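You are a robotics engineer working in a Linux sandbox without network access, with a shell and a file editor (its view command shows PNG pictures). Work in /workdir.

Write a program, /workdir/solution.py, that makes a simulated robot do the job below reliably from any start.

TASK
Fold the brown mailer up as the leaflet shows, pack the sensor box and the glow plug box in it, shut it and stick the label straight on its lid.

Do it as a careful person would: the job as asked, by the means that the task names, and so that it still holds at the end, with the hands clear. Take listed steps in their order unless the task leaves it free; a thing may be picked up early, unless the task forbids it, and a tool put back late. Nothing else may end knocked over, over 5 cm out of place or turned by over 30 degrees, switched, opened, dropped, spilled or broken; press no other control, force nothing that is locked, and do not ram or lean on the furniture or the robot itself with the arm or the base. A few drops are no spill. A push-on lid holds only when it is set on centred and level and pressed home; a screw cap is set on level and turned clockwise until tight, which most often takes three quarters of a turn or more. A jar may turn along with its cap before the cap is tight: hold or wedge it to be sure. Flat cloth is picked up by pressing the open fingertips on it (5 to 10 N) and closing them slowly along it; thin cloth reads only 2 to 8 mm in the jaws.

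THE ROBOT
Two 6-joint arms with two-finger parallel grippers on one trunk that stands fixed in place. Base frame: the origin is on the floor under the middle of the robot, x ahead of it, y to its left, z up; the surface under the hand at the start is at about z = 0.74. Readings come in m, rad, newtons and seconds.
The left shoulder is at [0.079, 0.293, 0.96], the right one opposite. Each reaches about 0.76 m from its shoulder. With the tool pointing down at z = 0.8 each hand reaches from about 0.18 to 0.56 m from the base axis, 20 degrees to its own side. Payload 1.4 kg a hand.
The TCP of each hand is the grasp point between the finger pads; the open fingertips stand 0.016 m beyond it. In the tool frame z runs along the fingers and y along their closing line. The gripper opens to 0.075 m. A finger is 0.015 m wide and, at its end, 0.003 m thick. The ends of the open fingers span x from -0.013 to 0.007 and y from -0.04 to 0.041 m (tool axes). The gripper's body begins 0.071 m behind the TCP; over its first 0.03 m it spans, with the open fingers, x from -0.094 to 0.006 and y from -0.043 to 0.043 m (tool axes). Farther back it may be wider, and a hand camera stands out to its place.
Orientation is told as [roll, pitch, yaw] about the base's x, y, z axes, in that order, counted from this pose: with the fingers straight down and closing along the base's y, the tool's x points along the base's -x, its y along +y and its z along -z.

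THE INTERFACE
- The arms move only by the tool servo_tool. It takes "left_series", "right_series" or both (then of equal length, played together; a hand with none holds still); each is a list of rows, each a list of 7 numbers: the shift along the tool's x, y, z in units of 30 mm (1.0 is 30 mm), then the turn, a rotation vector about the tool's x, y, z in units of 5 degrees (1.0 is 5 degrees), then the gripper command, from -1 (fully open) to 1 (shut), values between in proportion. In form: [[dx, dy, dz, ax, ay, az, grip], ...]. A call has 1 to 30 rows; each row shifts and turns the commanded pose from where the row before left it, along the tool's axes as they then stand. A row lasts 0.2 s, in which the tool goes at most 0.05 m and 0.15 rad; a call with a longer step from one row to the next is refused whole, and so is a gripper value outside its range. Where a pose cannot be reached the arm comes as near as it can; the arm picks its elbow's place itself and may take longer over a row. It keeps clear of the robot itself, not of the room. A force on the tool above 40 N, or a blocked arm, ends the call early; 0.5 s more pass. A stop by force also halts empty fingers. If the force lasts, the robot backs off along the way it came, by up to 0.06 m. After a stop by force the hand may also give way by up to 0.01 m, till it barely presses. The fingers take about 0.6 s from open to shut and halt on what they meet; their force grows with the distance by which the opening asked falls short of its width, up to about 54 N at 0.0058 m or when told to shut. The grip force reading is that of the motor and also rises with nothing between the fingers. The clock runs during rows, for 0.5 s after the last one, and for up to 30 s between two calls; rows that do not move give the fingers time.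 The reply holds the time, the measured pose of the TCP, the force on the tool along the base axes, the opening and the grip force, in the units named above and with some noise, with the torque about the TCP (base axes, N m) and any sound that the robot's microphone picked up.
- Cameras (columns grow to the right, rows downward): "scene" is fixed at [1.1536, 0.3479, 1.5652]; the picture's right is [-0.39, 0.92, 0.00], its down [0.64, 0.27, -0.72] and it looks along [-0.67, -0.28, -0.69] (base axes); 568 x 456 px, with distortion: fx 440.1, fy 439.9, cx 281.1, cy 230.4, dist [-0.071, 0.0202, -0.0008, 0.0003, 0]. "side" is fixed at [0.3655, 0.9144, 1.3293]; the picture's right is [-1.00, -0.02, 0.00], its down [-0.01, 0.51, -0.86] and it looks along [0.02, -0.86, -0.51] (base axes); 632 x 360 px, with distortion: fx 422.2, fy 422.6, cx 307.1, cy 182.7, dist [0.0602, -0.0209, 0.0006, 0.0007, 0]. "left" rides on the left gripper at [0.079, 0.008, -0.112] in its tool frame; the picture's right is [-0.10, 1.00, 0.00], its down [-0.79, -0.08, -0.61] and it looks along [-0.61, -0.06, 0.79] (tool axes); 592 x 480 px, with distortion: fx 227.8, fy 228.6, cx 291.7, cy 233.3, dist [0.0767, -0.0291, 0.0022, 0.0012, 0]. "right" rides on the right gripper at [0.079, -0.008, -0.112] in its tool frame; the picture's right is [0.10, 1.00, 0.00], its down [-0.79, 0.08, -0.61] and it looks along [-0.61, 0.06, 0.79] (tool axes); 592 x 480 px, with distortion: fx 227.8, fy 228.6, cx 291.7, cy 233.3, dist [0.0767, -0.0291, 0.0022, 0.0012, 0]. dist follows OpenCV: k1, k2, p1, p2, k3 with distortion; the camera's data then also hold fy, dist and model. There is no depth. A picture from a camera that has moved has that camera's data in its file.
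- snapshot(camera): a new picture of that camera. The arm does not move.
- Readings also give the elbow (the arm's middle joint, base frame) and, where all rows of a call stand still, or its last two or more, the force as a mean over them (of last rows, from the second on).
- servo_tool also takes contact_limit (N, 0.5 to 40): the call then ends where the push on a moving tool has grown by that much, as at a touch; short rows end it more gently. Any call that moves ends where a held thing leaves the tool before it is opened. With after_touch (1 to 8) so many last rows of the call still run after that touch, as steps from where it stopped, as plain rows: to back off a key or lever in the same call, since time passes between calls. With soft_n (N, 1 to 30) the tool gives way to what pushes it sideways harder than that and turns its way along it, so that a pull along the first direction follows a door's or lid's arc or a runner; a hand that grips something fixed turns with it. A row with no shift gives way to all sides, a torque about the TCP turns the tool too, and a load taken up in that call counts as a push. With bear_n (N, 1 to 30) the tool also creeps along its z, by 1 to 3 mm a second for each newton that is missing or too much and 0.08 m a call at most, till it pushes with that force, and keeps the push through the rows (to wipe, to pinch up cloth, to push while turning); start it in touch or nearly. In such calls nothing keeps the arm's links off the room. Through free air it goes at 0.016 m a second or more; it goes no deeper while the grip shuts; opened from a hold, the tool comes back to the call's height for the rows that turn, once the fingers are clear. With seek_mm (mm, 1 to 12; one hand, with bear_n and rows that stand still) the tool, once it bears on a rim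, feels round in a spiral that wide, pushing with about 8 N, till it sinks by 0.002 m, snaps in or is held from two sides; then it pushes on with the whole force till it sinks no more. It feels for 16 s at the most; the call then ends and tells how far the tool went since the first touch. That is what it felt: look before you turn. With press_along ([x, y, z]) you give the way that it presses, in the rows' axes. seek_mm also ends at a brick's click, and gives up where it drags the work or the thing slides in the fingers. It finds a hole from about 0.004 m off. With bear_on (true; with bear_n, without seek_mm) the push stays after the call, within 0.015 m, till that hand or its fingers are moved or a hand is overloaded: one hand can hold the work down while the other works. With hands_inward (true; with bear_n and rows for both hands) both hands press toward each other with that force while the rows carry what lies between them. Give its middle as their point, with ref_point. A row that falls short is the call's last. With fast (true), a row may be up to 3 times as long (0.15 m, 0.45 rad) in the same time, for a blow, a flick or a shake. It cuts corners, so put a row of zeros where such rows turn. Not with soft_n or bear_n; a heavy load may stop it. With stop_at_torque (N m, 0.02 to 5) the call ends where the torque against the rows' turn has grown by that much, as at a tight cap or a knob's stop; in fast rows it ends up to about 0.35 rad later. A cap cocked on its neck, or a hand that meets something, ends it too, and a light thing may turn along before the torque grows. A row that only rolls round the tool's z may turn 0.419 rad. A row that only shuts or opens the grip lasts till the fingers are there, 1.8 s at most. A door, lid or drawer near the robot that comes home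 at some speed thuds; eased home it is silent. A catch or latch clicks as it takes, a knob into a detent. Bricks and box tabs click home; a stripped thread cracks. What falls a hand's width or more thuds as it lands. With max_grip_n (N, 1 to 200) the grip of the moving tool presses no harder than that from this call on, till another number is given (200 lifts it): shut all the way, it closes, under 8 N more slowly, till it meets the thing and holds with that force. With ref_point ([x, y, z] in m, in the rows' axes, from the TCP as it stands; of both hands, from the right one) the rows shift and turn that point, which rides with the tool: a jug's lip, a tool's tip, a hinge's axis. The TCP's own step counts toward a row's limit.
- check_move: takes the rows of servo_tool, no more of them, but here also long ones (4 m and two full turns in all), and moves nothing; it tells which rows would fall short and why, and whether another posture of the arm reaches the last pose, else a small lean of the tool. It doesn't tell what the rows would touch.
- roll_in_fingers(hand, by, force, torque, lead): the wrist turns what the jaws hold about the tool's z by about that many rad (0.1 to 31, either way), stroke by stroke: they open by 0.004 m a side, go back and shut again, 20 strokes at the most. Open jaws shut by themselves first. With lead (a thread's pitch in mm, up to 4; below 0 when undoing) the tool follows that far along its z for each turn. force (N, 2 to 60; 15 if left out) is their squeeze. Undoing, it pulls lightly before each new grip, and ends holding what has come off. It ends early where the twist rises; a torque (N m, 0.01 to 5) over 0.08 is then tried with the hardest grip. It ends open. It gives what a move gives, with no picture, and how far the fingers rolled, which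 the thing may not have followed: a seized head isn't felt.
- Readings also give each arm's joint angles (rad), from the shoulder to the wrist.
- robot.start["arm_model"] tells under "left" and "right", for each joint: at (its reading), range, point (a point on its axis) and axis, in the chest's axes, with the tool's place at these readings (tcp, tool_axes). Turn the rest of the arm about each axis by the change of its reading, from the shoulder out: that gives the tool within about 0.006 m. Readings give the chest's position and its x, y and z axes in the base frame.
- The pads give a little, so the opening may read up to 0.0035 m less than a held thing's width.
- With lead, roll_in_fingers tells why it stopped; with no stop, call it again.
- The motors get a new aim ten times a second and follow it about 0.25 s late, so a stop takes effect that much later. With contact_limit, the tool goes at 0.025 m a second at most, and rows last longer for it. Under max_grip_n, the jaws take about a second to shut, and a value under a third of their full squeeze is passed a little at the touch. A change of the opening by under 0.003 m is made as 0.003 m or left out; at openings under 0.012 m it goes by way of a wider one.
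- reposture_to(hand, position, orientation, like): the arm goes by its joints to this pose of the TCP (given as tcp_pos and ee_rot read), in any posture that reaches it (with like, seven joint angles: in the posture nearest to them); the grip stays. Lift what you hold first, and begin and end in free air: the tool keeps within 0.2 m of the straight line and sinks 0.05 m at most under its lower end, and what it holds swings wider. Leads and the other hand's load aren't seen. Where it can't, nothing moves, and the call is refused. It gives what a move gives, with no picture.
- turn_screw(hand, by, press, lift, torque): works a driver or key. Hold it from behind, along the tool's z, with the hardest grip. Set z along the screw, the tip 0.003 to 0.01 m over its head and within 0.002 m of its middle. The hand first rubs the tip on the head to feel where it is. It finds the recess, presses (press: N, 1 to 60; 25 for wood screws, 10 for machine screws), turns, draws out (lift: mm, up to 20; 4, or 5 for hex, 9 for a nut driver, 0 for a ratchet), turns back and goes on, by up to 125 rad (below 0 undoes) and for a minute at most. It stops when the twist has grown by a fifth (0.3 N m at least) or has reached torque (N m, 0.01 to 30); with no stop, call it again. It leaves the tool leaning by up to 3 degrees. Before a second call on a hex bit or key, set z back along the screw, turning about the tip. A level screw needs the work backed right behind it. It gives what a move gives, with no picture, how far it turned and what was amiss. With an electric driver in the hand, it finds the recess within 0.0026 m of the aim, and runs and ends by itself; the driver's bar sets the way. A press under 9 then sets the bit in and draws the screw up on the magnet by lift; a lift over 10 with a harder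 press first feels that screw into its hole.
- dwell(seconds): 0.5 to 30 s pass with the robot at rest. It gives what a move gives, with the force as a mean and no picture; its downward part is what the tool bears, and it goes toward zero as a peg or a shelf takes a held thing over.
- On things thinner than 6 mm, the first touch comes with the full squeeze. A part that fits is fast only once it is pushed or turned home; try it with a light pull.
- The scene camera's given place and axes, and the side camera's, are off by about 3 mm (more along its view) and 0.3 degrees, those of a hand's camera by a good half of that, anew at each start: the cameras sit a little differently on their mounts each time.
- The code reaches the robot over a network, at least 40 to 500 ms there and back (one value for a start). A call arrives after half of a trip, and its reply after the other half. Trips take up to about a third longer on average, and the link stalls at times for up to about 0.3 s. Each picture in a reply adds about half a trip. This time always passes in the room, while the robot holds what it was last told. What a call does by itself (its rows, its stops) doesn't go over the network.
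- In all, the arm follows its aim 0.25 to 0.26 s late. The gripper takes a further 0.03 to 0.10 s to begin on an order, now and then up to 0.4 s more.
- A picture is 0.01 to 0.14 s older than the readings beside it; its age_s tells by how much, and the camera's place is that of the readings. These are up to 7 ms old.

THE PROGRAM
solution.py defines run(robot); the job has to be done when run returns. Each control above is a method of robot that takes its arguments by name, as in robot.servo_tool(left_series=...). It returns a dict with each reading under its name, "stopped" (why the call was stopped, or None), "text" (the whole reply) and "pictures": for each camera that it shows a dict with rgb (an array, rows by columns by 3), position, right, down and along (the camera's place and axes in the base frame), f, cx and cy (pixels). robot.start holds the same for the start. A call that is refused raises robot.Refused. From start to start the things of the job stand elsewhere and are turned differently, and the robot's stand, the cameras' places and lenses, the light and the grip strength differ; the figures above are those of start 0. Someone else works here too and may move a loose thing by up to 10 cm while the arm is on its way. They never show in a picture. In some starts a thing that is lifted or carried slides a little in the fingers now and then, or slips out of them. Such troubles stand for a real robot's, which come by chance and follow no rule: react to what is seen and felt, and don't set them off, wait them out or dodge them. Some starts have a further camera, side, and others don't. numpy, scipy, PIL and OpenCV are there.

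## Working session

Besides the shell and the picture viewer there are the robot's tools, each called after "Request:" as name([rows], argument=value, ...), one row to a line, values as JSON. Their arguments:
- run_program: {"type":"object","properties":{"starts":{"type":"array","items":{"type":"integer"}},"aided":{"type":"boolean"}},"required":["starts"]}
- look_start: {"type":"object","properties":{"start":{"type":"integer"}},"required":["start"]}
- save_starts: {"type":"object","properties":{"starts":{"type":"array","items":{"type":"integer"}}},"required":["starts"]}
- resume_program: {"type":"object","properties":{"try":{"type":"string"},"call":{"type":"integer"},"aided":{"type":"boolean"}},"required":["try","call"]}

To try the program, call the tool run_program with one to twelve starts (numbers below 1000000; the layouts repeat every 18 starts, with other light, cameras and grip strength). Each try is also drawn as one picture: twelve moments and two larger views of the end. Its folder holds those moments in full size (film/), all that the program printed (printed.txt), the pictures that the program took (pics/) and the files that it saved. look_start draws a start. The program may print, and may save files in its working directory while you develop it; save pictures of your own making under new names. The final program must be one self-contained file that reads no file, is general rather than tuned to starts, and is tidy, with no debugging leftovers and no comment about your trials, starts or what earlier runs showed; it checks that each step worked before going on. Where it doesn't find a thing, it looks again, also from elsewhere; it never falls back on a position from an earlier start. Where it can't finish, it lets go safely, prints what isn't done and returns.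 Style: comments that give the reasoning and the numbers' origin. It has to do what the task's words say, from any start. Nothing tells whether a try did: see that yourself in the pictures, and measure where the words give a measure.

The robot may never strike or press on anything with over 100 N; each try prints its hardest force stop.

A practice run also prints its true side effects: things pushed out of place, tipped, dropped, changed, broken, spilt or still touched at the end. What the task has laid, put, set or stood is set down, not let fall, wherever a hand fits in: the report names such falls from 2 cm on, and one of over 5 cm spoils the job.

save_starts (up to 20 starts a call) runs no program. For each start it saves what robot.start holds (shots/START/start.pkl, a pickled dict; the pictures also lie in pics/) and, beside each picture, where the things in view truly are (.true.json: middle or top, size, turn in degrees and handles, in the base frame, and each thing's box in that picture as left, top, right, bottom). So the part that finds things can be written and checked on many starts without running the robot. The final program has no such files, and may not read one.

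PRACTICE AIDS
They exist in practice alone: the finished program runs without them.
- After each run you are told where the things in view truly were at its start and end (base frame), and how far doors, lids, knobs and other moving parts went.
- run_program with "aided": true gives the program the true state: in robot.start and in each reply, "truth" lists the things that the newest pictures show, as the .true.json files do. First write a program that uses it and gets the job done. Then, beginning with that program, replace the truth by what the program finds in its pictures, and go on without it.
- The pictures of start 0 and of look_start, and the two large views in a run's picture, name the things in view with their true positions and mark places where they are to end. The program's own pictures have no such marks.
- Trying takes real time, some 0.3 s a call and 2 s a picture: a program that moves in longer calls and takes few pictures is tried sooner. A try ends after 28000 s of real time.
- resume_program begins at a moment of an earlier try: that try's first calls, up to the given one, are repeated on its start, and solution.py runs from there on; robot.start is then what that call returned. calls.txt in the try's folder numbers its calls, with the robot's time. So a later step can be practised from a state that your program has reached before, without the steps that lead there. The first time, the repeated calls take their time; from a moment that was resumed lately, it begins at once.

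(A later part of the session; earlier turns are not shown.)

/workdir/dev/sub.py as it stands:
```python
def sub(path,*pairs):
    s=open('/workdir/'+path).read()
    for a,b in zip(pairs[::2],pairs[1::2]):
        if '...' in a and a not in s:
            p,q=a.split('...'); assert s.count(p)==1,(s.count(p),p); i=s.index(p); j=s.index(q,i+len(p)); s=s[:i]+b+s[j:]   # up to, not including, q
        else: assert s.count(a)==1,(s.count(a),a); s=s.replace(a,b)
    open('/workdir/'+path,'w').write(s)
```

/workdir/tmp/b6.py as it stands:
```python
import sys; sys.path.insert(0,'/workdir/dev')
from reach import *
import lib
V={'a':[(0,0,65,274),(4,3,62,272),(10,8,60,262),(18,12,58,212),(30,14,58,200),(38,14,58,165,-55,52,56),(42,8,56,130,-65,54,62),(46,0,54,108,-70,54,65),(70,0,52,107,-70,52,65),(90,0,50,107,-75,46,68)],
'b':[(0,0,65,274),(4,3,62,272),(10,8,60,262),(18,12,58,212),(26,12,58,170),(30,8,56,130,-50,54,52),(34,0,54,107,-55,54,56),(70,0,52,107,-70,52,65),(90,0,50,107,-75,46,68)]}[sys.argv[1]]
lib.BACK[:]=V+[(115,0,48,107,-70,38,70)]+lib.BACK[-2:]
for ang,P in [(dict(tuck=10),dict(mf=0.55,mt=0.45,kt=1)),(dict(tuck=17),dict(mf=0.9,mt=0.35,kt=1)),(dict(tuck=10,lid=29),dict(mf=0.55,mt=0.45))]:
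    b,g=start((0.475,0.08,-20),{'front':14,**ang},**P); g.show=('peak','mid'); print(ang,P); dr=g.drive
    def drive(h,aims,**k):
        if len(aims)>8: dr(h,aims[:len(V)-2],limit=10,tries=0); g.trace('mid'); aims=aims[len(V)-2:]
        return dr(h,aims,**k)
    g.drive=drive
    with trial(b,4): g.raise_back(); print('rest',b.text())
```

```bash
cd /workdir && cat src/80_job.py && cat src/70_watch.py
```

```text
# ------------------------------------------------------------------ the job

class Step:
    """A part of the job: its words, how it is done and checked, the hardest poses that it asks
    of the hands (in the mailer's frame), and the hand and wall that hold the mailer meanwhile."""

    def __init__(self, what, act, done, clamp=None, tries=4, **aims):
        self.what, self.act, self.done, self.clamp, self.tries = what, act, done, clamp, tries
        self.needs = [(hand, aim) for hand in aims for aim in aims[hand]]
        if clamp:
            self.needs += [(clamp[0], backed(clamp_aim(*clamp), 0.055)), (clamp[0], clamp_aim(*clamp).pushing(-HOLD_N * Z))]


class Job(Handler):
    def __init__(self, robot):
        super().__init__(robot)
        self.latched = set()

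    # -------------------------------------------------------------- front and back wall

    def stroke(self, hand, flap):
        """Lifts a flat flap's edge off the table."""
        self.pin(hand, stroke_aim(hand, flap, -2), 18, 0.04 * Z)
        # The jaws shut no farther than the flap is long, or the hind finger would slide onto it.
        length = EDGES[flap][2]
        self.grip(hand, (length - 0.5) / 1000, max_grip_n=200)
        self.grip(hand, (length - 4) / 1000, max_grip_n=13)
        # The first degrees go slowly, so that the unloaded fingertip slides up to the edge before it rises.
        self.move(hand, self.placed([stroke_aim(hand, flap, a, length - 4, 19) for a in (-1.5, -1, -0.5, 0.5, 4, 10, 20, 30, 40)]), 0.1)
        self.trace("stroked", 90)
        self.move(hand, self.placed([stroke_aim(hand, flap, 40, 75, 10)]), max_grip_n=200)
        self.move(hand, self.placed([stroke_aim(hand, flap, a).moved(z * Z) for a, z in ((40, 0.008), (20, 0.04))]), 0.1)

    def raise_back(self):
        self.pin("right", BACK_PIN, 16)
        self.go("left", back_aim(*BACK_START).moved(0.05 * Z))
        self.arrive("left", back_aim(*BACK_START))
        self.drive("left", self.placed([back_aim(*p) for p in BACK]), tries=2, limit=10)
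        self.robot.dwell(seconds=28)
        self.trace("peak", 120)
        out = [back_aim(a, 0, 50, 108, -70, lean, 70) for a, lean in ((140, 32), (115, 38), (95, 46), (78, 50))]
        self.ease("left", out + [backed(out[-1], 0.04)])
        self.let_go("right", mm(0, -40, 40))

    def raise_front(self):
        self.park("right")
        self.pin("left", FRONT_PIN, way=mm(0, -35, 30))
        first = front_aim(0, 80).moved(0.005 * Z)
        self.go("right", first.moved(0.05 * Z))
        self.arrive("right", first)
        way = [(min(self.angle("front") - 6, 20), 60), (25, 56), (45, 52), (70, 50), (90, 50), (115, 50), (140, 48), (156, 46)]
        self.drive("right", self.placed([front_aim(*p) for p in way]), tries=2, limit=10)
        self.robot.dwell(seconds=28)
        self.trace("peak", 80)
        self.ease("right", [front_aim(a, 46) for a in (140, 115, 95, 78)] + [backed(front_aim(78, 46), 0.03)])
        self.let_go("left", mm(0, -25, 30), mm(0, -50, 85))

    # -------------------------------------------------------------- side walls

    def fold_ear(self, side, wall):
        lean, now = self.angle(wall), self.angle(f"{side} {wall} ear")
        first = ear_aim(side, wall, now, lean, 18, 26)
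        self.go(side, backed(first, 0.04))
        self.arrive(side, first)
        # Beyond 90 degrees the push bends the wall outward, so the finger slides down the ear meanwhile.
        way = [ear_aim(side, wall, a, min(90, lean + 6 * (a > 0)), 4, np.interp(a, [70, 130], [26, 12]))
               for a in (now, 10, 50, 75, 100, 125, 146) if a >= now]
        self.drive(side, self.placed(way), limit=8, tries=2)
        self.trace("ear", 100)
        self.robot.dwell(seconds=8)
        out = [ear_aim(side, wall, a, lean, 4, 14) for a in (120, 95, 68)]
        self.ease(side, out + [backed(out[-1], 0.04)])

    def right_back_wall(self, side):
        """Pulls the back wall upright by its ear."""
        lean = self.angle("back")
        grasp = at(side, on_panel("right back ear", (122, 96, 1.4), ear=90, back=lean), -90, 30, -90, 30)
        self.pinch(side, grasp, 0.045, 0.025)
        self.drive(side, self.placed([Aim(about(mm(0, WALL_Y, 1.4), X * rad(96 - lean)) @ grasp.at)]), limit=5, tries=1)
        self.trace("righted", 0)
        here = Aim(self.goal(side), 0.03)
        self.move(side, [here, backed(here, 0.045)])

    def roll_wall(self, side):
        sprung = self.angle(f"{side} outer") > 30
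        if not sprung and not self.latched and self.angle("back") < 84:
            self.right_back_wall(side)
        first, *way = [roll_aim(side, *p) for p in (ROLL_AGAIN if sprung else ROLL_UP) + ROLL_DOWN]
        self.go(side, first.moved(0.04 * Z))
        self.arrive(side, first)
        self.clicks = 0
        self.drive(side, self.placed(way), tries=0)
        self.trace("rolled", 0)
        if self.seat_tabs(side):
            self.latched.add(side)
        self.move(side, self.placed([side_grasp(side, 26, 32)]))
        self.release(side, 0.032, 0.075)

    def seat_tabs(self, side):
        """Pinches the wall, which slides its tabs along the floor to their slots, and works downward
        until both click. Rocking lets the outer pad slip, so that the inner one can draw them in."""
        for width in (0.0085, 0.0095, 0.009, 0.008, 0.01):
            self.move(side, self.placed([side_grasp(side, 36, 22)]), 0.06)
            self.grip(side, width)
            self.trace(f"pinched {self.reading[side + '_finger_force']}", 0)
            for z, lean in ((34, 44), (32, 22), (28, 40)):
                if self.clicks < 2:
                    self.move(side, self.placed([side_grasp(side, z, lean=lean).pushing(-16 * Z)]), 0.06)
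                    self.trace(f"rocked {self.reading[side + '_finger_force']}", 0)
            if self.clicks >= 2:
                return True
        return False

    # -------------------------------------------------------------- packing

    def pack(self, name):
        down = berth_aim(name, self.take(name))
        # The box stays low over the table until it is beside the mailer, in case it slips.
        with suppress(Blocked):
            self.bear(self.placed([down.moved(mm(-170, 0, 16))])[0])
        self.bear(self.placed([down.moved(0.085 * Z)])[0])
        self.glance("left")
        self.arrive("left", backed(down, 0.068))
        self.put_down(self.placed([down])[0], 0.008, 0.085)

    def push_forward(self):
        """Spreads the jaws between the first box and the back wall, which leaves 10 mm for the tuck.

        A plain push would slide the light mailer along."""
        self.go("left", backed(spread_aim(0), 0.085))
        self.arrive("left", spread_aim(0))
        self.move("left", self.placed([spread_aim(t) for t in np.linspace(0.2, 1, 7)]), 0.05)
        self.drive("left", [], limit=3, tolerance=0.0015, tries=2)
        end = Aim(spread_aim(1).at, 0.03)
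        self.move("left", self.placed([end, backed(end, 0.085)]), 0.1)

    # -------------------------------------------------------------- the lid

    def bend_tuck(self):
        def turning(lid, tuck, rest):
            return Aim(tuck_grasp("right", lid, tuck).at, torque=0.23 * rad(tuck - rest) * X)

        self.pinch("right", tuck_grasp("right", self.angle("lid"), self.angle("tuck"), 36), 0.075, 0.055)
        self.move("right", self.placed([turning(-14, 50, 24), turning(-22, 80, 40), turning(-28, 108, 55)]), 0.08)
        self.trace("bent", 90, 10)
        self.move("right", self.placed([turning(-20, 80, 55), turning(-14, 55, 55)]), 0.08)
        self.release("right", 0.04, 0.075)

    def fold_wing(self, side):
        lid, now = self.angle("lid"), rad(self.angle(f"{side} wing"))
        first = wing_aim(side, lid, WING_X + 46 * np.cos(now), 46 * np.sin(now) - 20, 56)
        self.go(side, backed(first, 0.035))
        self.arrive(side, first)
        self.drive(side, self.placed([wing_aim(side, lid, *p) for p in WING]), limit=8, tries=2)
        self.move(side, self.placed([wing_aim(side, lid, 46, 20, 21.5)]), 0.05)
        self.trace("wing", 60)
        self.robot.dwell(seconds=8)
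        self.move(side, self.placed([wing_aim(side, lid, *p) for p in ((52, 40, 50), (80, 42, 56), (115, 36, 56))]), 0.1)

    def tuck_in(self):
        lid, tuck = self.angle("lid"), self.angle("tuck")
        first = tuck_aim(lid, tuck, off=16)
        self.go("right", first.moved(0.03 * Z))
        self.arrive("right", first)
        # Both creases give under the one finger. It stays put only while it pushes square on the tuck,
        # so the lid is given the angle that takes the drag out of the push.
        for tuck in np.linspace(tuck, 98, 9):
            self.drive("right", self.placed([tuck_aim(lid, tuck)]), limit=10, tries=1)
            along = self.tracker.frame[:3, :3] @ turn(X * rad(lid + tuck)) @ Z
            lid = min(45, lid + np.clip(np.interp(tuck, [50, 85], [8, 0]) - 5 * self.arms["right"].push[:3] @ along, -6, 10))
        self.trace(f"tuck {lid:.0f}", 90, 3)
        way = self.placed([tuck_aim(max(a, lid + 2), *rest) for a, *rest in TUCK_IN])
        self.drive("right", way[:2], limit=10, tries=2)
        self.trace("tuck", 90, 3)
        self.drive("right", way[2:], limit=10, tries=2)
        self.trace("pinch", 90, 3)

    def shut(self):
        self.pin("left", rim_aim("left"), 20, mm(-25, 0, 35))
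        if self.angle("lid") > 66 and self.angle("tuck") > 85:
            self.go("right", LID_DOWN[0].moved(0.03 * Z))
        else:
            self.tuck_in()
        self.move("right", self.placed(LID_DOWN), 0.05)
        self.trace("shut", 90, 3)
        self.robot.dwell(seconds=28)
        self.let_go("right", 0.05 * Z)
        self.let_go("left", mm(-25, 0, 35))

    # -------------------------------------------------------------- the label

    def label_way(self):
        """The swing and flip with which the right hand can best both take the label and lay it."""
        feeder = inverse(self.things["feeder"][0])

        def score(way):
            taking = feeder @ np.array([backed(label_aim(-28, 4, 35, *way), 0.035).at, label_aim(-16, 80, 35, *way).at])
            laying = [("right", label_aim(y, z, 45, *way).within(LABEL_SEAT)) for y, z in LAY + [(-58, 36)]]
            here = self.room(self.tracker["mailer"][None, :3], laying)[0]
            return min(1, self.comfort("right", taking, 0.03, panel_blocks(self.tracker["mailer"])).min()) + 0.4 * max(here, 0) - abs(way[0]) / 300

        return max(((swing, flip) for swing in (0, 15, -15, 30, -30) for flip in (1, -1)), key=score)

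    def stick_label(self):
        self.park("left")
        way = self.label_way()
        lay = [label_aim(y, z, 45, *way).within(LABEL_SEAT) for y, z in LAY]
        out = [label_aim(y, z, 45, *way, 14).within(LABEL_SEAT) for y, z in ((-19, 21), (-32, 26), (-58, 36))]
        self.settle([("right", aim) for aim in lay + out] + [("left", LABEL_PIN)])
        grasp = label_aim(-28, 4, 35, *way, 30)
        feeder = inverse(self.things["feeder"][0])
        self.reach("right", backed(grasp, 0.035).within(feeder))
        self.find_label()
        if gap(feeder, inverse(self.things["feeder"][0]))[0] > 0.015:
            raise Moved("the label keeps moving")
        feeder = inverse(self.things["feeder"][0])
        for aim in (backed(grasp, 0.02), grasp):
            self.move("right", [aim.within(feeder)])
            self.trim("right")
        self.grip("right", 0)
        self.move("right", [label_aim(y, z, 35, *way).within(feeder) for y, z in ((-26, 14), (-20, 30), (-16, 50), (-16, 80))], 0.04)
        self.trace("label taken", 0)
        self.reach("right", self.placed(lay)[0])
        self.glance("right")
        self.arrive("right", lay[0])
        self.move("right", self.placed(lay[1:]), 0.04)
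        self.pin("left", LABEL_PIN, 8, mm(-15, 0, 35))
        self.move("right", self.placed(out), 0.03)
        self.let_go("left", mm(-15, 0, 35))
        self.trace("label laid", 0)
        self.park("left")
        self.go("right", label_press("right", 27).moved(0.03 * Z))
        for y in (27, 0, -27):
            self.press("right", self.placed([label_press("right", y)])[0], 10)
            self.let_go("right")
        self.let_go("right", 0.05 * Z)

    # -------------------------------------------------------------- the order of work

    def stages(self):
        """The leaflet's steps, in groups within which a step may be undone by a later one."""
        def over(crease, angle):
            return lambda: self.angle(crease) > angle

        def edge(hand, flap):
            crease = f"{hand} {flap}" if flap == "inner" else flap
            return Step(f"lifting the {crease} flap's edge", partial(self.stroke, hand, flap), over(crease, 9), tries=5,
                        **{hand: [stroke_aim(hand, flap, tilt, 75, 20) for tilt in (0, 20, 40)]})

        def side_wall(side, clamp):
            steps = []
            for wall in ("front", "back"):
                first = ear_aim(side, wall, -13, 85, 18, 26)
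                aims = [backed(first, 0.04), first, ear_aim(side, wall, 146, 88), backed(ear_aim(side, wall, 68, 88), 0.04)]
                steps.append(Step(f"folding the {side} {wall} ear", partial(self.fold_ear, side, wall),
                                  over(f"{side} {wall} ear", 70), clamp, **{side: aims}))
            aims = [roll_aim(side, *p) for p in (ROLL_UP + ROLL_DOWN)[::2]] + [backed(side_grasp(side, 18), 0.085)]
            return steps + [Step(f"rolling the {side} wall", partial(self.roll_wall, side), lambda: side in self.latched, clamp, **{side: aims})]

        def box(name):
            return Step(f"packing the {name}", partial(self.pack, name), lambda: name in self.packed,
                        left=[berth_aim(name), berth_aim(name).moved(0.085 * Z), berth_aim(name).moved(mm(-170, 0, 16))])

        def wing(side):
            return Step(f"folding the {side} wing", partial(self.fold_wing, side), over(f"{side} wing", 86), (OTHER[side], "front"),
                        **{side: [backed(wing_aim(side, -12, 128, -20, 56), 0.035), wing_aim(side, -12, *WING[-1])]})

        return [
            [Step(f"moving the {name} out of the way", partial(self.set_aside, name), partial(self.aside, name)) for name in BOXES],
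            [edge("left", "front"), edge("left", "tuck")],
            [Step("raising the back wall", self.raise_back, over("back", 70), right=[BACK_PIN.pushing(-HOLD_N * Z)],
                  left=[back_aim(*p) for p in [BACK_START] + BACK[1::2]])],
            [edge("left", "front"),
             Step("raising the front wall", self.raise_front, over("front", 72), left=[FRONT_PIN.pushing(-HOLD_N * Z)],
                  right=[front_aim(*p) for p in ((0, 80), (45, 52), (90, 50), (120, 48), (156, 46))])],
            [edge("right", "inner"), edge("left", "inner")],
            side_wall("left", ("right", "front")),
            side_wall("right", ("left", "side")),
            [box("glow plug box"),
             Step("making room for the second box", self.push_forward, lambda: self.packed["glow plug box"][1] < -0.02,
                  left=[spread_aim(0), backed(spread_aim(1), 0.085)])],
            [box("sensor box")],
            [Step("bending the tuck", self.bend_tuck, over("tuck", 36), ("left", "front"),
                  right=[backed(tuck_grasp("right", -14, 20, 36), 0.075), tuck_grasp("right", -28, 108)]),
             wing("right"), wing("left"),
             Step("shutting the lid", self.shut, over("lid", 86), left=[rim_aim("left").pushing(-20 * Z)],
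                  right=[tuck_aim(-3, 48, off=16).moved(0.03 * Z), *(tuck_aim(*p) for p in TUCK_IN), LID_DOWN[1]])],
            [Step("sticking the label on", self.stick_label, lambda: self.labelled)],
        ]

    def attempt(self, step, later):
        self.trace("== " + step.what)
        self.settle(step.needs, *[other.needs for other in later[:4]])
        if step.clamp:
            self.clamp(*step.clamp)
        else:
            self.unclamp()
            for hand in set(HANDS) - {hand for hand, _ in step.needs} if step.needs else ():
                self.park(hand)
        step.act()

    def work(self, stages):
        """Does the first step that the pictures show undone until a stage is complete; takes finished stages off the list."""
        while stages:
            step = next((step for step in stages[0] if not step.done()), None)
            if step is None:
                del stages[0]
                continue
            if step.tries <= 0:
                raise Failed(f"{step.what} did not succeed")
            try:
                self.attempt(step, sum(stages, [])[stages[0].index(step) + 1:])
                step.tries -= 1
            except (Failed, self.robot.Refused) as trouble:
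                print(f"{step.what}: {trouble}")
                step.tries -= 0.5 if isinstance(trouble, Moved) else 1
                self.withdraw()
            self.look()


# ------------------------------------------------------------------ looking about

class Watcher(Rig):
    """Knows where everything is, and moves the hands between those things."""

    def __init__(self, robot):
        super().__init__(robot)
        self.things = {}        # blocks of what stands on the table beside the mailer
        self.packed = {}        # boxes in the mailer: x, y, yaw in its frame
        self.labelled = False

    def trace(self, *a, **k):
        pass

    def angle(self, crease):
        return self.tracker.angle(crease)

    def placed(self, aims):
        return [aim.within(self.tracker.frame) for aim in aims]

    def obstacles(self):
        return panel_blocks(self.tracker["mailer"]) + list(self.things.values())

    def comfort(self, hand, poses, width, obstacles, room=0.025, push=None, frames=None):
        """1 or more where a hand can well take a pose, and push there; 0 or less where it cannot.

        With the mailer's frame for each pose, the forearm also has to clear the lid."""
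        chain = self.chains[hand]
        q = chain.angles(poses)
        balls = arm_balls(chain, np.nan_to_num(q), width or 0)
        q = q - self.tracker[hand][:6]
        # At 35 degrees the elbow has 5 mm of reach left, at 60 degrees 30 mm.
        scores = [chain.margin(q) / 0.35, (np.nan_to_num(deg(q[:, 2])) - 35) / 25,
                  clearance(balls, [BEAM]) / 0.03, clearance(balls, obstacles) / room]
        if frames is not None and self.angle("back") > 45:
            lid = panel_blocks(self.tracker["mailer"], ("lid", "tuck", "left wing", "right wing"))
            lid = [(back @ self.tracker.frame @ inverse(frames), low, high) for back, low, high in lid]
            scores.append(0.5 + clearance((balls[0][:, balls[1] == LINK_RADIUS], LINK_RADIUS), lid) / 0.016)
        if push is not None:
            q = q + (push[:, None] @ chain.jacobian(q))[:, 0] * (1 / STIFFNESS + FLEX)
            scores.append(clearance(arm_balls(chain, np.nan_to_num(q), width or 0), [BEAM]) / 0.025)
        return np.min(scores, 0)

    def reach(self, hand, aim):
        """Travels to an aim in the base frame; an idle other hand makes way if it has to."""
        obstacles = self.obstacles() + [TABLE_TOP]
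        try:
            return self.travel(hand, aim, obstacles)
        except Blocked:
            if self.arms[OTHER[hand]].push.any():
                raise
            self.park(OTHER[hand])
            return self.travel(hand, aim, obstacles)

    def park(self, hand):
        rest = tool([0.30, -0.33 * SIDE[hand], 0.95], -X)
        if gap(self.goal(hand), rest)[0] > 0.02:
            self.travel(hand, Aim(rest), self.obstacles() + [TABLE_TOP])

    def peer(self, hand, target, bearings, rises, distance):
        """Brings a hand's camera to that distance from a point, from the roomiest of these directions (degrees)."""
        chain, poses = self.chains[hand], []
        seat = pose(mm(79, -8 * SIDE[hand], -128), turn(rad([-3.5 * SIDE[hand], -37.7, 0])))
        for bearing in rad(bearings):
            for rise in rad(rises):
                out = np.cos(rise) * heading(bearing) + np.sin(rise) * Z
                camera = tool(target + distance * out, heading(bearing), 90 - deg(rise))
                poses += [camera @ pose(R=turn(Z * roll)) @ inverse(seat) for roll in rad(np.arange(0, 360, 20))]
        score = self.comfort(hand, np.array(poses), FULL_OPENING, self.obstacles() + [TABLE_TOP], 0.04)
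        way = np.abs(np.nan_to_num(chain.angles(np.array(poses))) - self.arms[hand].q).sum(1)
        best = np.argmax(np.minimum(score, 1) - 0.03 * way)
        if score[best] < 0.3:
            return False
        self.reach(hand, Aim(poses[best], FULL_OPENING))
        return True
```

```bash
cd /workdir && cat src/75_handle.py
```

```text
# ------------------------------------------------------------------ holding and moving things

HOLD_N, DRAG_N, GENTLE_N = 25.0, 11.0, 9.0
NEAR_EDGE = 0.30                   # the table begins up to 0.28 m ahead of the robot
CLEAR_Y = 0.42                     # the blank and the hands sweep the table up to here


def grid_of(*axes):
    return np.stack(np.meshgrid(*axes), -1).reshape(-1, len(axes))


WORK_PLACES = grid_of(np.arange(0.35, 0.53, 0.0125), np.arange(-0.14, 0.29, 0.02), rad(np.arange(-130, 6, 5)))


def way_between(a, b):
    """The change of x, y, yaw from one place to another, turning the short way."""
    change = np.array(b - a)
    change[..., 2] = wrap(change[..., 2])
    return change


def way_length(change):
    return np.linalg.norm(change * [1, 1, 0.12], axis=-1)


class Handler(Watcher):
    """Holds, slides and carries the mailer and the boxes."""

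    def __init__(self, robot):
        super().__init__(robot)
        self.clamped = None     # (hand, wall) while a hand holds the mailer by a wall

    def go(self, hand, aim):
        """Travels to an aim in the mailer's frame and makes sure that the mailer is still there."""
        self.reach(hand, aim.within(self.tracker.frame))
        before = self.tracker["mailer"][:3].copy()
        self.glance(hand)
        if way_length(way_between(before, self.tracker["mailer"][:3])) > 0.015:
            raise Moved("the mailer keeps moving")

    def trim(self, hand):
        """Takes out what friction leaves of a move; returns the force that this takes."""
        self.drive(hand, [], limit=4, tolerance=0.0015, tries=2)
        return self.arms[hand].push[:3]

    def arrive(self, hand, aim):
        self.move(hand, self.placed([aim]))
        return self.trim(hand)

    def pin(self, hand, aim, force=HOLD_N, way=0.06 * Z):
        """Presses the fingertips on the mailer, coming in from the given way."""
        self.go(hand, aim.moved(way))
        self.press(hand, aim.within(self.tracker.frame), force)

    def press(self, hand, aim, force):
        """Down by position first: force alone would bend the soft wrist and slide the tips."""
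        self.move(hand, [aim.moved(0.008 * Z)])
        trim = self.trim(hand) * [1, 1, 0]
        self.lean_on(hand, aim.moved(-0.006 * Z).pushing(trim), aim, force)

    def lean_on(self, hand, first, aim, force):
        """The joints' friction adds to the force that is read, so the robot may stop; then less has to do."""
        for share in (1, 0.7, 0.5):
            if self.move(hand, [first, aim.pushing(-share * force * Z)], 0.06):
                return

    def let_go(self, hand, *way):
        here = Aim(self.goal(hand))
        self.move(hand, [here, here.moved(0.01 * Z)] + [here.moved(self.tracker.frame[:3, :3] @ step) for step in way], 0.12)

    def release(self, hand, width=0.034, distance=0.06):
        here = Aim(self.goal(hand))
        self.move(hand, [here], 0.1)
        self.grip(hand, width, max_grip_n=200)
        self.move(hand, [backed(here, distance)])

    def ease(self, hand, aims):
        """Goes back with a springy flap: the force is gone by the third aim."""
        force = self.arms[hand].push[:3]
        self.move(hand, [aim.pushing(force * max(0, 1 - (i + 1) / 3)) for i, aim in enumerate(self.placed(aims))], 0.12)

    def pinch(self, hand, grasp, distance, near):
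        """Takes a standing panel between the jaws, lining them up just before it."""
        self.go(hand, backed(grasp, distance))
        self.arrive(hand, backed(grasp, near))
        self.arrive(hand, grasp)
        self.grip(hand, 0)

    def clamp(self, hand, wall):
        """Holds the mailer down by its front wall, kept upright, or by a finished side wall."""
        if self.clamped == (hand, wall):
            return
        self.unclamp()
        if wall == "front":
            self.pinch(hand, front_grasp(OTHER[hand], self.angle("front"), width=30), 0.05, 0.028)
        else:
            self.pinch(hand, side_grasp(hand, 42, width=34), 0.06, 0.04)
        self.clamped = hand, wall
        held, = self.placed([clamp_aim(hand, wall)])
        self.lean_on(hand, held, held, HOLD_N)
        if wall == "front":
            self.tracker.expect("front", 90, 3)

    def unclamp(self):
        if self.clamped:
            hand, self.clamped = self.clamped[0], None
            self.release(hand)
            self.glance(hand)

    def withdraw(self):
        """Takes both hands off the work, from wherever a step has ended."""
        self.clamped = None
        for hand in sorted(HANDS, key=lambda hand: np.linalg.norm(self.arms[hand].push)):
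            arm = self.arms[hand]
            if clearance(self.balls(hand), self.obstacles() + [TABLE_TOP]) > 0.015 and not arm.push.any():
                continue
            with suppress(Failed):
                self.play({hand: [np.r_[self.joints(hand) - arm.bend(), np.zeros(6), arm.width]] * 4})
                arm.load = NO_LOAD
                self.grip(hand, min(FULL_OPENING, self.width(hand) + 0.012), max_grip_n=200)
            for way in (-0.06 * self.goal(hand)[:3, 2], 0.06 * Z):
                with suppress(Failed):
                    self.move(hand, [Aim(self.goal(hand)).moved(way)], 0.08)
                    break

    # -------------------------------------------------------------- finding room

    def mailer_gap(self, places):
        """How far the mailer, folded as it is now, would be from the other things at these places."""
        poses = panel_poses(np.r_[0, 0, 0, self.tracker["mailer"][3:]])
        rim = np.vstack([apply(poses[name], np.c_[OUTLINES[name], np.zeros(len(OUTLINES[name]))]) for name in NAMES]) - TABLE * Z
        rim = rim[np.linalg.norm(rim[:, :2], axis=1) > 0.1][::2]
        return clearance((apply(frame_at(places), rim), 0), self.things.values())

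    def room(self, places, needs):
        """The least comfort of some (hand, aim) pairs with the mailer at each of these places."""
        score, frames = np.full(len(places), 1.3), frame_at(places)
        for hand, aim in needs:
            keep = np.flatnonzero(score > 0)
            poses = frames[keep] @ aim.at
            on_table = 1 + (poses[:, 0, 3] - NEAR_EDGE) / 0.03 + 99 * (aim.at[2, 3] > 0.01)
            push = np.hstack([frames[keep, :3, :3] @ part for part in aim.push.reshape(2, 3)]) if aim.push.any() else None
            score[keep] = np.min([score[keep], on_table, self.comfort(hand, poses, aim.width, self.things.values(), push=push, frames=frames[keep])], 0)
        return score

    def choose_place(self, needs, *later):
        """The place with most room for a step, and for as many later ones as can be; and that room."""
        now = self.tracker["mailer"][:3]
        places = np.vstack([now, WORK_PLACES])
        score = self.room(places, needs)
        places, score = places[score > 0], score[score > 0]
        score = np.minimum(score, self.mailer_gap(places) / 0.02)
        if not (score > 0.05).any():
            raise Failed("there is no room to work on the mailer")
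        worth, lasting = np.interp(score, [-9, 0.8, 1.3], [-9, 0.8, 1]) - 0.4 * way_length(way_between(now, places)), score
        for more in later:
            lasting = np.minimum(lasting, self.room(places, more))
            worth = worth + np.interp(lasting, [0.5, 0.8, 1.3], [0, 0.15, 0.2])
        return places[np.argmax(worth)], score[np.argmax(worth)]

    def next_leg(self, place):
        """The first straight stretch of a way to a place on which the mailer keeps clear of things."""
        now = self.tracker["mailer"][:3]
        short = way_between(now, place)
        ends, vias = [], []
        for change in (short, short - [0, 0, 2 * np.pi * np.sign(short[2])])[:1 + (abs(short[2]) > rad(100))]:
            middle = grid_of(np.arange(0.3, 0.53, 0.03), np.arange(-0.06, 0.25, 0.04), now[2] + change[2] * np.array([0, 0.5, 1]))
            vias += [now + change, *middle]
            ends += [now + change] * (1 + len(middle))
        vias, ends = np.array(vias), np.array(ends)
        length = way_length(vias - now) + way_length(ends - vias) + 0.03 * (vias != ends).any(1)
        wanted, best = min(0.02, self.mailer_gap(np.array([now, place])).min() - 0.004), (-np.inf,)
        for i in np.argsort(length):
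            if way_length(vias[i] - now) > 0.025 or i == 0:
                spare = self.mailer_gap(np.vstack([np.linspace(now, vias[i], 14), np.linspace(vias[i], ends[i], 14)])).min() - wanted
                best = max(best, (min(spare, 0) - 0.01 * length[i], i))
                if spare >= 0:
                    break
        change = vias[best[1]] - now
        return change / np.ceil(abs(change[2]) / rad(65) + 1e-6)     # a wrist can follow about that far

    def settle(self, needs, *later):
        """Moves the mailer until the hands have room for a step."""
        if self.room(self.tracker["mailer"][None, :3], needs)[0] > 0.6:
            return
        for tries in range(10):
            (place, best), now = self.choose_place(needs, *later), self.tracker["mailer"][:3]
            if self.room(now[None], needs)[0] > (0.6 - 0.05 * tries) * min(1, best) and way_length(way_between(now, place)) < 0.03:
                return
            self.unclamp()
            self.trace(f"to {place[:2] * 1000} {deg(place[2]):.0f} room {best:.2f}")
            change = self.next_leg(place)
            shift = self.carry if self.angle("front") > 65 and self.angle("lid") < 45 else self.drag
            if not any(shift(change * share) for share in (1, 0.5, 0.25)):
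                raise Failed("the hands cannot move the mailer where it is needed")
            self.look()
        raise Failed("the mailer does not stay where it is needed")

    def drag(self, change):
        """Slides the mailer by x, y, yaw under a fingertip of each hand; False if they cannot reach."""
        state = self.tracker["mailer"].copy()
        # Fingertips creep over the card by about a fifth of their way, and lose the first few mm.
        places = state[:3] + np.linspace(0, 1.17 + 0.006 / way_length(change), 7)[:, None] * change
        # They slip when they turn it on the spot, but not while it slides: so it is taken aside and back.
        aside = np.interp(0.3 * abs(change[2]) - np.linalg.norm(change[:2]), [0, 0.01, 0.07], [0, 0.02, 0.035])
        middles = places[3] + aside * np.array([heading(a) for a in rad(np.arange(0, 360, 45))])
        middle = middles[np.argmax(3 * np.minimum(self.mailer_gap(middles), 0.03) - np.linalg.norm(middles[:, :2] - WORK_PLACES[:, :2].mean(0), axis=1))]
        frames = frame_at(places + np.bartlett(7)[:, None] * (middle - places[3]))
        poses = panel_poses(state)
        if self.angle("lid") > 80:
            spots, flat, standing = [mm(x, y, 69) for x in (-62, 62) for y in (-25, 0, 25)], ["lid"], []
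        else:
            flat = [name for name in NAMES if poses[name][2, 2] > 0.998]
            standing = panel_blocks(state, [name for name in NAMES if poses[name][2, 2] < 0.9])
            spots = [mm(x, y, 2.8) for x in (-55, 0, 55) for y in (-85, 0, 88, 173, 245)] + [mm(x, 0, 2.8) for x in (-195, -125, 125, 195)]
        ground = [(back, low - 0.02 * Z, high + 0.02 * Z) for back, low, high in panel_blocks(state, flat)]
        options = {hand: [] for hand in HANDS}
        for hand in HANDS:
            chain = self.chains[hand]
            for spot in spots:
                point = apply(frames[3], spot)
                # A finger that creeps off the card's edge would jam on the table.
                creep = 0.3 * (apply(frames[-1], spot) - apply(frames[0], spot)) @ frames[3, :3, :3]
                around = apply(frames[0], spot + creep + 0.012 * np.array([X, -X, Y, -Y]))
                if clearance((around[:, None], 0), ground).max() > 0.002 or clearance((apply(frames[0], [spot]), 0), ground) > 0:
                    continue
                home = (chain.point[0] - point) * [1, 1, 0]
                for camera, lean, toward in [(camera, *way) for camera in (0, 60, -60)
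                                             for way in ((0, home), (25, home), (25, -SIDE[hand] * Y))]:
                    path = frames @ inverse(frames[3]) @ tool(point, turn(Z * rad(camera)) @ home, lean, toward)
                    score = self.comfort(hand, path, 0, self.things.values(), push=np.tile([0, 0, -DRAG_N, 0, 0, 0], (7, 1)), frames=frames).min()
                    if score > 0.4 and path[:, 0, 3].min() > NEAR_EDGE - 0.06 * (spot[2] < 0.01):
                        balls = arm_balls(chain, chain.angles(path), 0)
                        options[hand].append((min(score, clearance((balls[0][0], balls[1]), standing) / 0.025), path, balls))
        best = (0.4, None)
        for left in options["left"]:
            for right in options["right"]:
                score = min(left[0], right[0], np.interp(gap(left[1][0], right[1][0])[0], [0, 0.1, 0.35], [0, 0.6, 1.2]))
                if score > best[0]:
                    score = min(score, apart(left[2], right[2]).min() / 0.05)
                    best = max(best, (score, (left[1], right[1])), key=lambda option: option[0])
        if best[1] is None:
            return False
        for hand, path in zip(HANDS, best[1]):
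            self.go(hand, Aim(inverse(frames[0]) @ shifted(path[0], 0.04 * Z), 0.004))
        paths = {hand: self.tracker.frame @ inverse(frames[0]) @ path for hand, path in zip(HANDS, best[1])}
        self.move_both({hand: [Aim(shifted(path[0], 0.008 * Z)), Aim(path[0], force=-DRAG_N * Z)] for hand, path in paths.items()}, 0.08)
        # The table's friction, about 0.4 of the push, is made up for ahead of time.
        self.move_both({hand: [Aim(B, force=DRAG_N * (0.4 * unit((B - A)[:3, 3]) - Z)) for A, B in zip(path, path[1:])]
                        for hand, path in paths.items()}, 0.08)
        for _ in range(3):
            if max(np.linalg.norm(self.behind(hand)[:2]) for hand in HANDS) > 0.008:
                self.move_both({hand: [Aim(path[-1], force=self.arms[hand].push[:3] + 0.7 * self.correction(hand, np.array([X, Y])))]
                                for hand, path in paths.items()})
        ends = {hand: Aim(pose(self.tip(hand)[:3, 3], self.goal(hand)[:3, :3])) for hand in HANDS}
        self.move_both({hand: [end.pushing(-DRAG_N * Z), end, end.moved(0.05 * Z)] for hand, end in ends.items()}, 0.1)
        self.tracker.expect_place(state[:3] + change, 0.015, rad(6))
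        return True

    def carry(self, change):
        """Moves the mailer by x, y, yaw by its front wall; False if no hand can."""
        wall, places = self.angle("front"), self.tracker["mailer"][:3] + np.linspace(0, 1, 7)[:, None] * change
        frames = frame_at(places)
        panels = panel_blocks(self.tracker["mailer"], [name for name in NAMES if name != "front"])

        def score(way):
            hand, grasp = way
            entry = frames[0] @ np.array([grasp.at, backed(grasp, 0.05).at])
            return min(self.comfort(hand, frames @ grasp.at, 0, self.things.values(), frames=frames).min(),
                       self.comfort(hand, entry, grasp.width, panels, 0.008).min(), 1.2 - abs(grasp.at[0, 2]) / 2)

        hand, grasp = max(((hand, front_grasp(side, wall, x, lean, 30)) for hand in HANDS for side in HANDS
                           for x in (-44, -26, 26) for lean in (0, 16, 32)), key=score)
        if score((hand, grasp)) < 0.35:
            return False
        self.park(OTHER[hand])
        self.pinch(hand, grasp, 0.05, 0.025)
        grasp = Aim(grasp.at)
        self.move(hand, [grasp.moved(0.01 * Z).within(frame) for frame in frames], 0.06)
        self.tracker.expect_place(places[-1], 0.006, rad(3))
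        self.arrive(hand, grasp)
        self.release(hand, 0.03, 0.05)
        return True

    # -------------------------------------------------------------- the boxes

    def box_way(self, name):
        """How the left hand best takes a box from the table: comfort, flip and lean."""
        back, low, high = self.things[name]
        others = [thing for thing in self.obstacles() if thing is not self.things[name]]

        def score(flip, lean):
            grasp = box_grasp(flip, lean).within(inverse(back))
            poses = np.array([aim.at for aim in (grasp.moved(0.008 * Z), backed(grasp, 0.06), grasp.moved(0.04 * Z))])
            return min(1, self.comfort("left", poses, 2 * high[1] + 0.03, others, 0.008).min()) - lean / 100

        return max((score(flip, lean), flip, lean) for flip in (1, -1) for lean in (0, 10, 20, 30))

    def draw_near(self, name):
        """Slides a box that cannot be taken where it lies, with both fingertips on its top."""
        back, _, high = self.things[name]
        frame = inverse(back)
        others = [thing for key, thing in self.things.items() if key != name]
        home = unit((self.chains["left"].point[0] - frame[:3, 3]) * [1, 1, 0])
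        far = np.linalg.norm(self.chains["left"].point[0, :2] - frame[:2, 3]) > 0.5
        top = Aim(tool(frame[:3, 3] + high[2] * Z, home, 45 if far else 0), 0.02)
        steps = [0.08 * home] if far else [0.06 * heading(a) for a in rad(np.arange(-90, 91, 30))]
        step = max(steps, key=lambda step: clearance((frame[None, :3, 3] + step, 0), others + [BEAM]))
        self.reach("left", top.moved(0.035 * Z))
        self.press("left", top, 6)
        self.move("left", [top.moved(step).pushing(6 * (0.4 * unit(step) - Z))], 0.06)
        self.let_go("left", 0.05 * Z)

    def take(self, name):
        """The left hand lifts a box off the table; returns the lean that it holds it with."""
        for _ in range(6):
            score, flip, lean = self.box_way(name)
            back, _, high = self.things[name]
            grasp = box_grasp(flip, lean, 2 * high[1] + 0.03)
            if score < 0.1:
                self.draw_near(name)
            else:
                self.reach("left", backed(grasp.within(inverse(back)), 0.06))
            self.find_box(name)
            distance, angle = gap(inverse(back), inverse(self.things[name][0]))
            if score < 0.1 or distance > 0.015 or angle > rad(15):
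                continue
            grasp = grasp.within(inverse(self.things[name][0]))
            for aim in (backed(grasp, 0.025), grasp):
                self.move("left", [aim])
                self.trim("left")
            self.grip("left", 0, max_grip_n=GENTLE_N)
            if abs(self.width("left") - 2 * high[1]) < 0.007:
                self.move("left", [Aim(grasp.at).moved(0.02 * Z)], 0.08)
            if abs(self.width("left") - 2 * high[1]) < 0.007:
                middle = np.linspace(-1, 1, 5)[:, None] * (high[0] - 0.01) * X + high[2] / 2 * Z
                self.arms["left"].load = np.c_[apply(inverse(box_grasp(flip, lean).at), middle), np.full(5, 0.016)]
                del self.things[name]
                self.trace(f"taken {flip} {lean}")
                return lean
            self.release("left", grasp.width)
            self.find_box(name)
        raise Failed(f"the {name} cannot be picked up")

    def bear(self, aim):
        """Carries the box in the left hand to an aim in the base frame."""
        self.reach("left", aim)
        if self.width("left") < 0.012:
            self.arms["left"].load = NO_LOAD
            raise Moved("a box keeps slipping out of the hand")

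    def put_down(self, aim, spare, distance):
        """Lowers the box onto what is under it, opens by that much and backs off."""
        self.move("left", [backed(aim, 0.002)])
        self.trim("left")
        self.move("left", [backed(aim, -0.002)])
        self.grip("left", min(FULL_OPENING, self.width("left") + spare), max_grip_n=200)
        self.arms["left"].load = NO_LOAD
        self.move("left", [backed(aim, distance)], 0.1)

    def aside(self, name):
        """Whether a box lies out of the way of the folding."""
        if name not in self.things:
            return name in self.packed
        back, low, high = self.things[name]
        return apply(inverse(back), grid_of(*zip(low, high)))[:, 1].min() > CLEAR_Y

    def set_aside(self, name):
        lean = self.take(name)
        spots = frame_at(grid_of(np.arange(0.32, 0.56, 0.015), np.arange(0.45, 0.53, 0.015), rad(np.arange(-180, 180, 30))))
        axis = np.linspace(-0.5, 0.5, 5)[:, None] * (BOXES[name][0] - 0.02) * spots[:, None, :3, 0] + spots[:, None, :3, 3]
        half, grasp = BOXES[name][1] / 2, box_grasp(1, lean)
        score = np.min([self.comfort("left", spots @ aim.at, FULL_OPENING, self.things.values(), 0.012) for aim in (grasp, backed(grasp, 0.06))]
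                       + [clearance((axis, half), self.obstacles()) / 0.025, (axis[..., 0].min(1) - NEAR_EDGE) / 0.02,
                          (axis[..., 1].min(1) - half - CLEAR_Y) / 0.025], 0)
        down = grasp.within(spots[np.argmax(np.minimum(score, 1) - spots[:, 0, 3])])
        self.bear(down.moved(0.02 * Z))
        self.put_down(down, 0.025, 0.06)
        self.find_box(name)
```

```bash
cd /workdir && cat > tmp/e.py <<'EOF'
import sys; sys.path.insert(0,'/workdir/dev')
from sub import sub
sub('/workdir/tmp/b6.py', "'b':[(0,0,65,274)...[sys.argv[1]]", """'b':[(0,0,65,274),(4,3,62,272),(10,8,60,262),(18,12,58,212),(30,14,58,200),(41,14,58,168,-55,51,56),(47,8,56,132,-65,52,62),(53,0,54,109,-70,52,65),(70,0,52,107,-70,51,65),(90,0,50,107,-75,46,68)]}""")
EOF
python3 tmp/e.py; cat dev/sub.py; time python3 tmp/b6.py b 2>&1 | cut -c1-400
```

```text
def sub(path,*pairs):
    s=open('/workdir/'+path).read()
    for a,b in zip(pairs[::2],pairs[1::2]):
        if '...' in a and a not in s:
            p,q=a.split('...'); assert s.count(p)==1,(s.count(p),p); i=s.index(p); j=s.index(q,i+len(p)); s=s[:i]+b+s[j:]   # up to, not including, q
        else: assert s.count(a)==1,(s.count(a),a); s=s.replace(a,b)
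    open('/workdir/'+path,'w').write(s)
{'tuck': 10} {'mf': 0.55, 'mt': 0.45, 'kt': 1}
mid       t=32 (478,72,-24) up -0 tilt 0 front=14 lid=87 tuck=-78 | floor/Rb:18 lid/La:1 lid/Lb:6 Ltip/tuck:15 | hits lefttip/tuck:17
peak      t=74 (495,46,-45) up -0 tilt 0 front=14 lid=117 tuck=-78 | floor/Rb:20 lid/La:13 lid/Lb:13 Ltip/tuck:13 tuck/Lb:21 | hits lefttip/tuck:20
rest (490,26,-36) up -0 tilt 0 front=14 back=21 lid=68 tuck=-44 LW=7
25s calls 46
{'tuck': 17} {'mf': 0.9, 'mt': 0.35, 'kt': 1}
mid       t=32 (479,64,-25) up -0 tilt 0 front=14 back=9 lid=55 tuck=18 | floor/Rb:19 lid/Ltip:4 lid/Lb:12 Ltip/tuck:7 | hits lefttip/tuck:7 lid/lefttip:4
peak      t=74 (502,61,-37) up -0 tilt 0 front=14 back=153 lid=-64 tuck=17 LBE=-4 LW=26 RBE=-4 RW=-13 | floor/Rb:18 back/La:9 back/Lb:9 L_wing/La:1 L_wing/Lb:7 Rtip/R_wing:3 L_back_ear/La:8 L_back_ear/Lb:4 | hits lid/lefttip:24 lefttip/tuck:24 lefttip/left_wing:1
rest (490,74,-38) up -0 tilt 0 front=14 back=91 lid=-43 tuck=17 LW=15
26s calls 46
{'tuck': 10, 'lid': 29} {'mf': 0.55, 'mt': 0.45}
mid       t=32 (478,73,-24) up -0 tilt 0 front=14 lid=92 tuck=-78 | floor/Rb:18 lid/La:2 lid/Lb:7 Ltip/tuck:12 | hits lefttip/tuck:15
peak      t=75 (483,67,-30) up -0 tilt 0 front=14 back=46 lid=141 tuck=-71 | floor/Rb:20 lid/La:12 lid/Lb:1 Rtip/tuck:5 | hits lefttip/tuck:16 righttip/tuck:6
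rest (482,67,-29) up -0 tilt 0 front=14 back=28 lid=86 tuck=-40
13s calls 46Traceback (most recent call last):
  File "/workdir/tmp/e.py", line 3, in <module>
    sub('/workdir/tmp/b6.py', "'b':[(0,0,65,274)...[sys.argv[1]]", """'b':[(0,0,65,274),(4,3,62,272),(10,8,60,262),(18,12,58,212),(30,14,58,200),(41,14,58,168,-55,51,56),(47,8,56,132,-65,52,62),(53,0,54,109,-70,52,65),(70,0,52,107,-70,51,65),(90,0,50,107,-75,46,68)]}""")
    ~~~^^^^^^^^^^^^^^^^^^^^^^^^^^^^^^^^^^^^^^^^^^^^^^^^^^^^^^^^^^^^^^^^^^^^^^^^^^^^^^^^^^^^^^^^^^^^^^^^^^^^^^^^^^^^^^^^^^^^^^^^^^^^^^^^^^^^^^^^^^^^^^^^^^^^^^^^^^^^^^^^^^^^^^^^^^^^^^^^^^^^^^^^^^^^^^^^^^^^^^^^^^^^^^^^^^^^^^^^^^^^^^^^^^^^^^^^^^^^^^^^^^^^^^^^^^^^^^^^^^^^^^^^
  File "/workdir/dev/sub.py", line 2, in sub
    s=open('/workdir/'+path).read()
      ~~~~^^^^^^^^^^^^^^^^^^
FileNotFoundError: [Errno 2] No such file or directory: '/workdir//workdir/tmp/b6.py'

real	1m4.690s
user	1m4.090s
sys	0m0.114s
```

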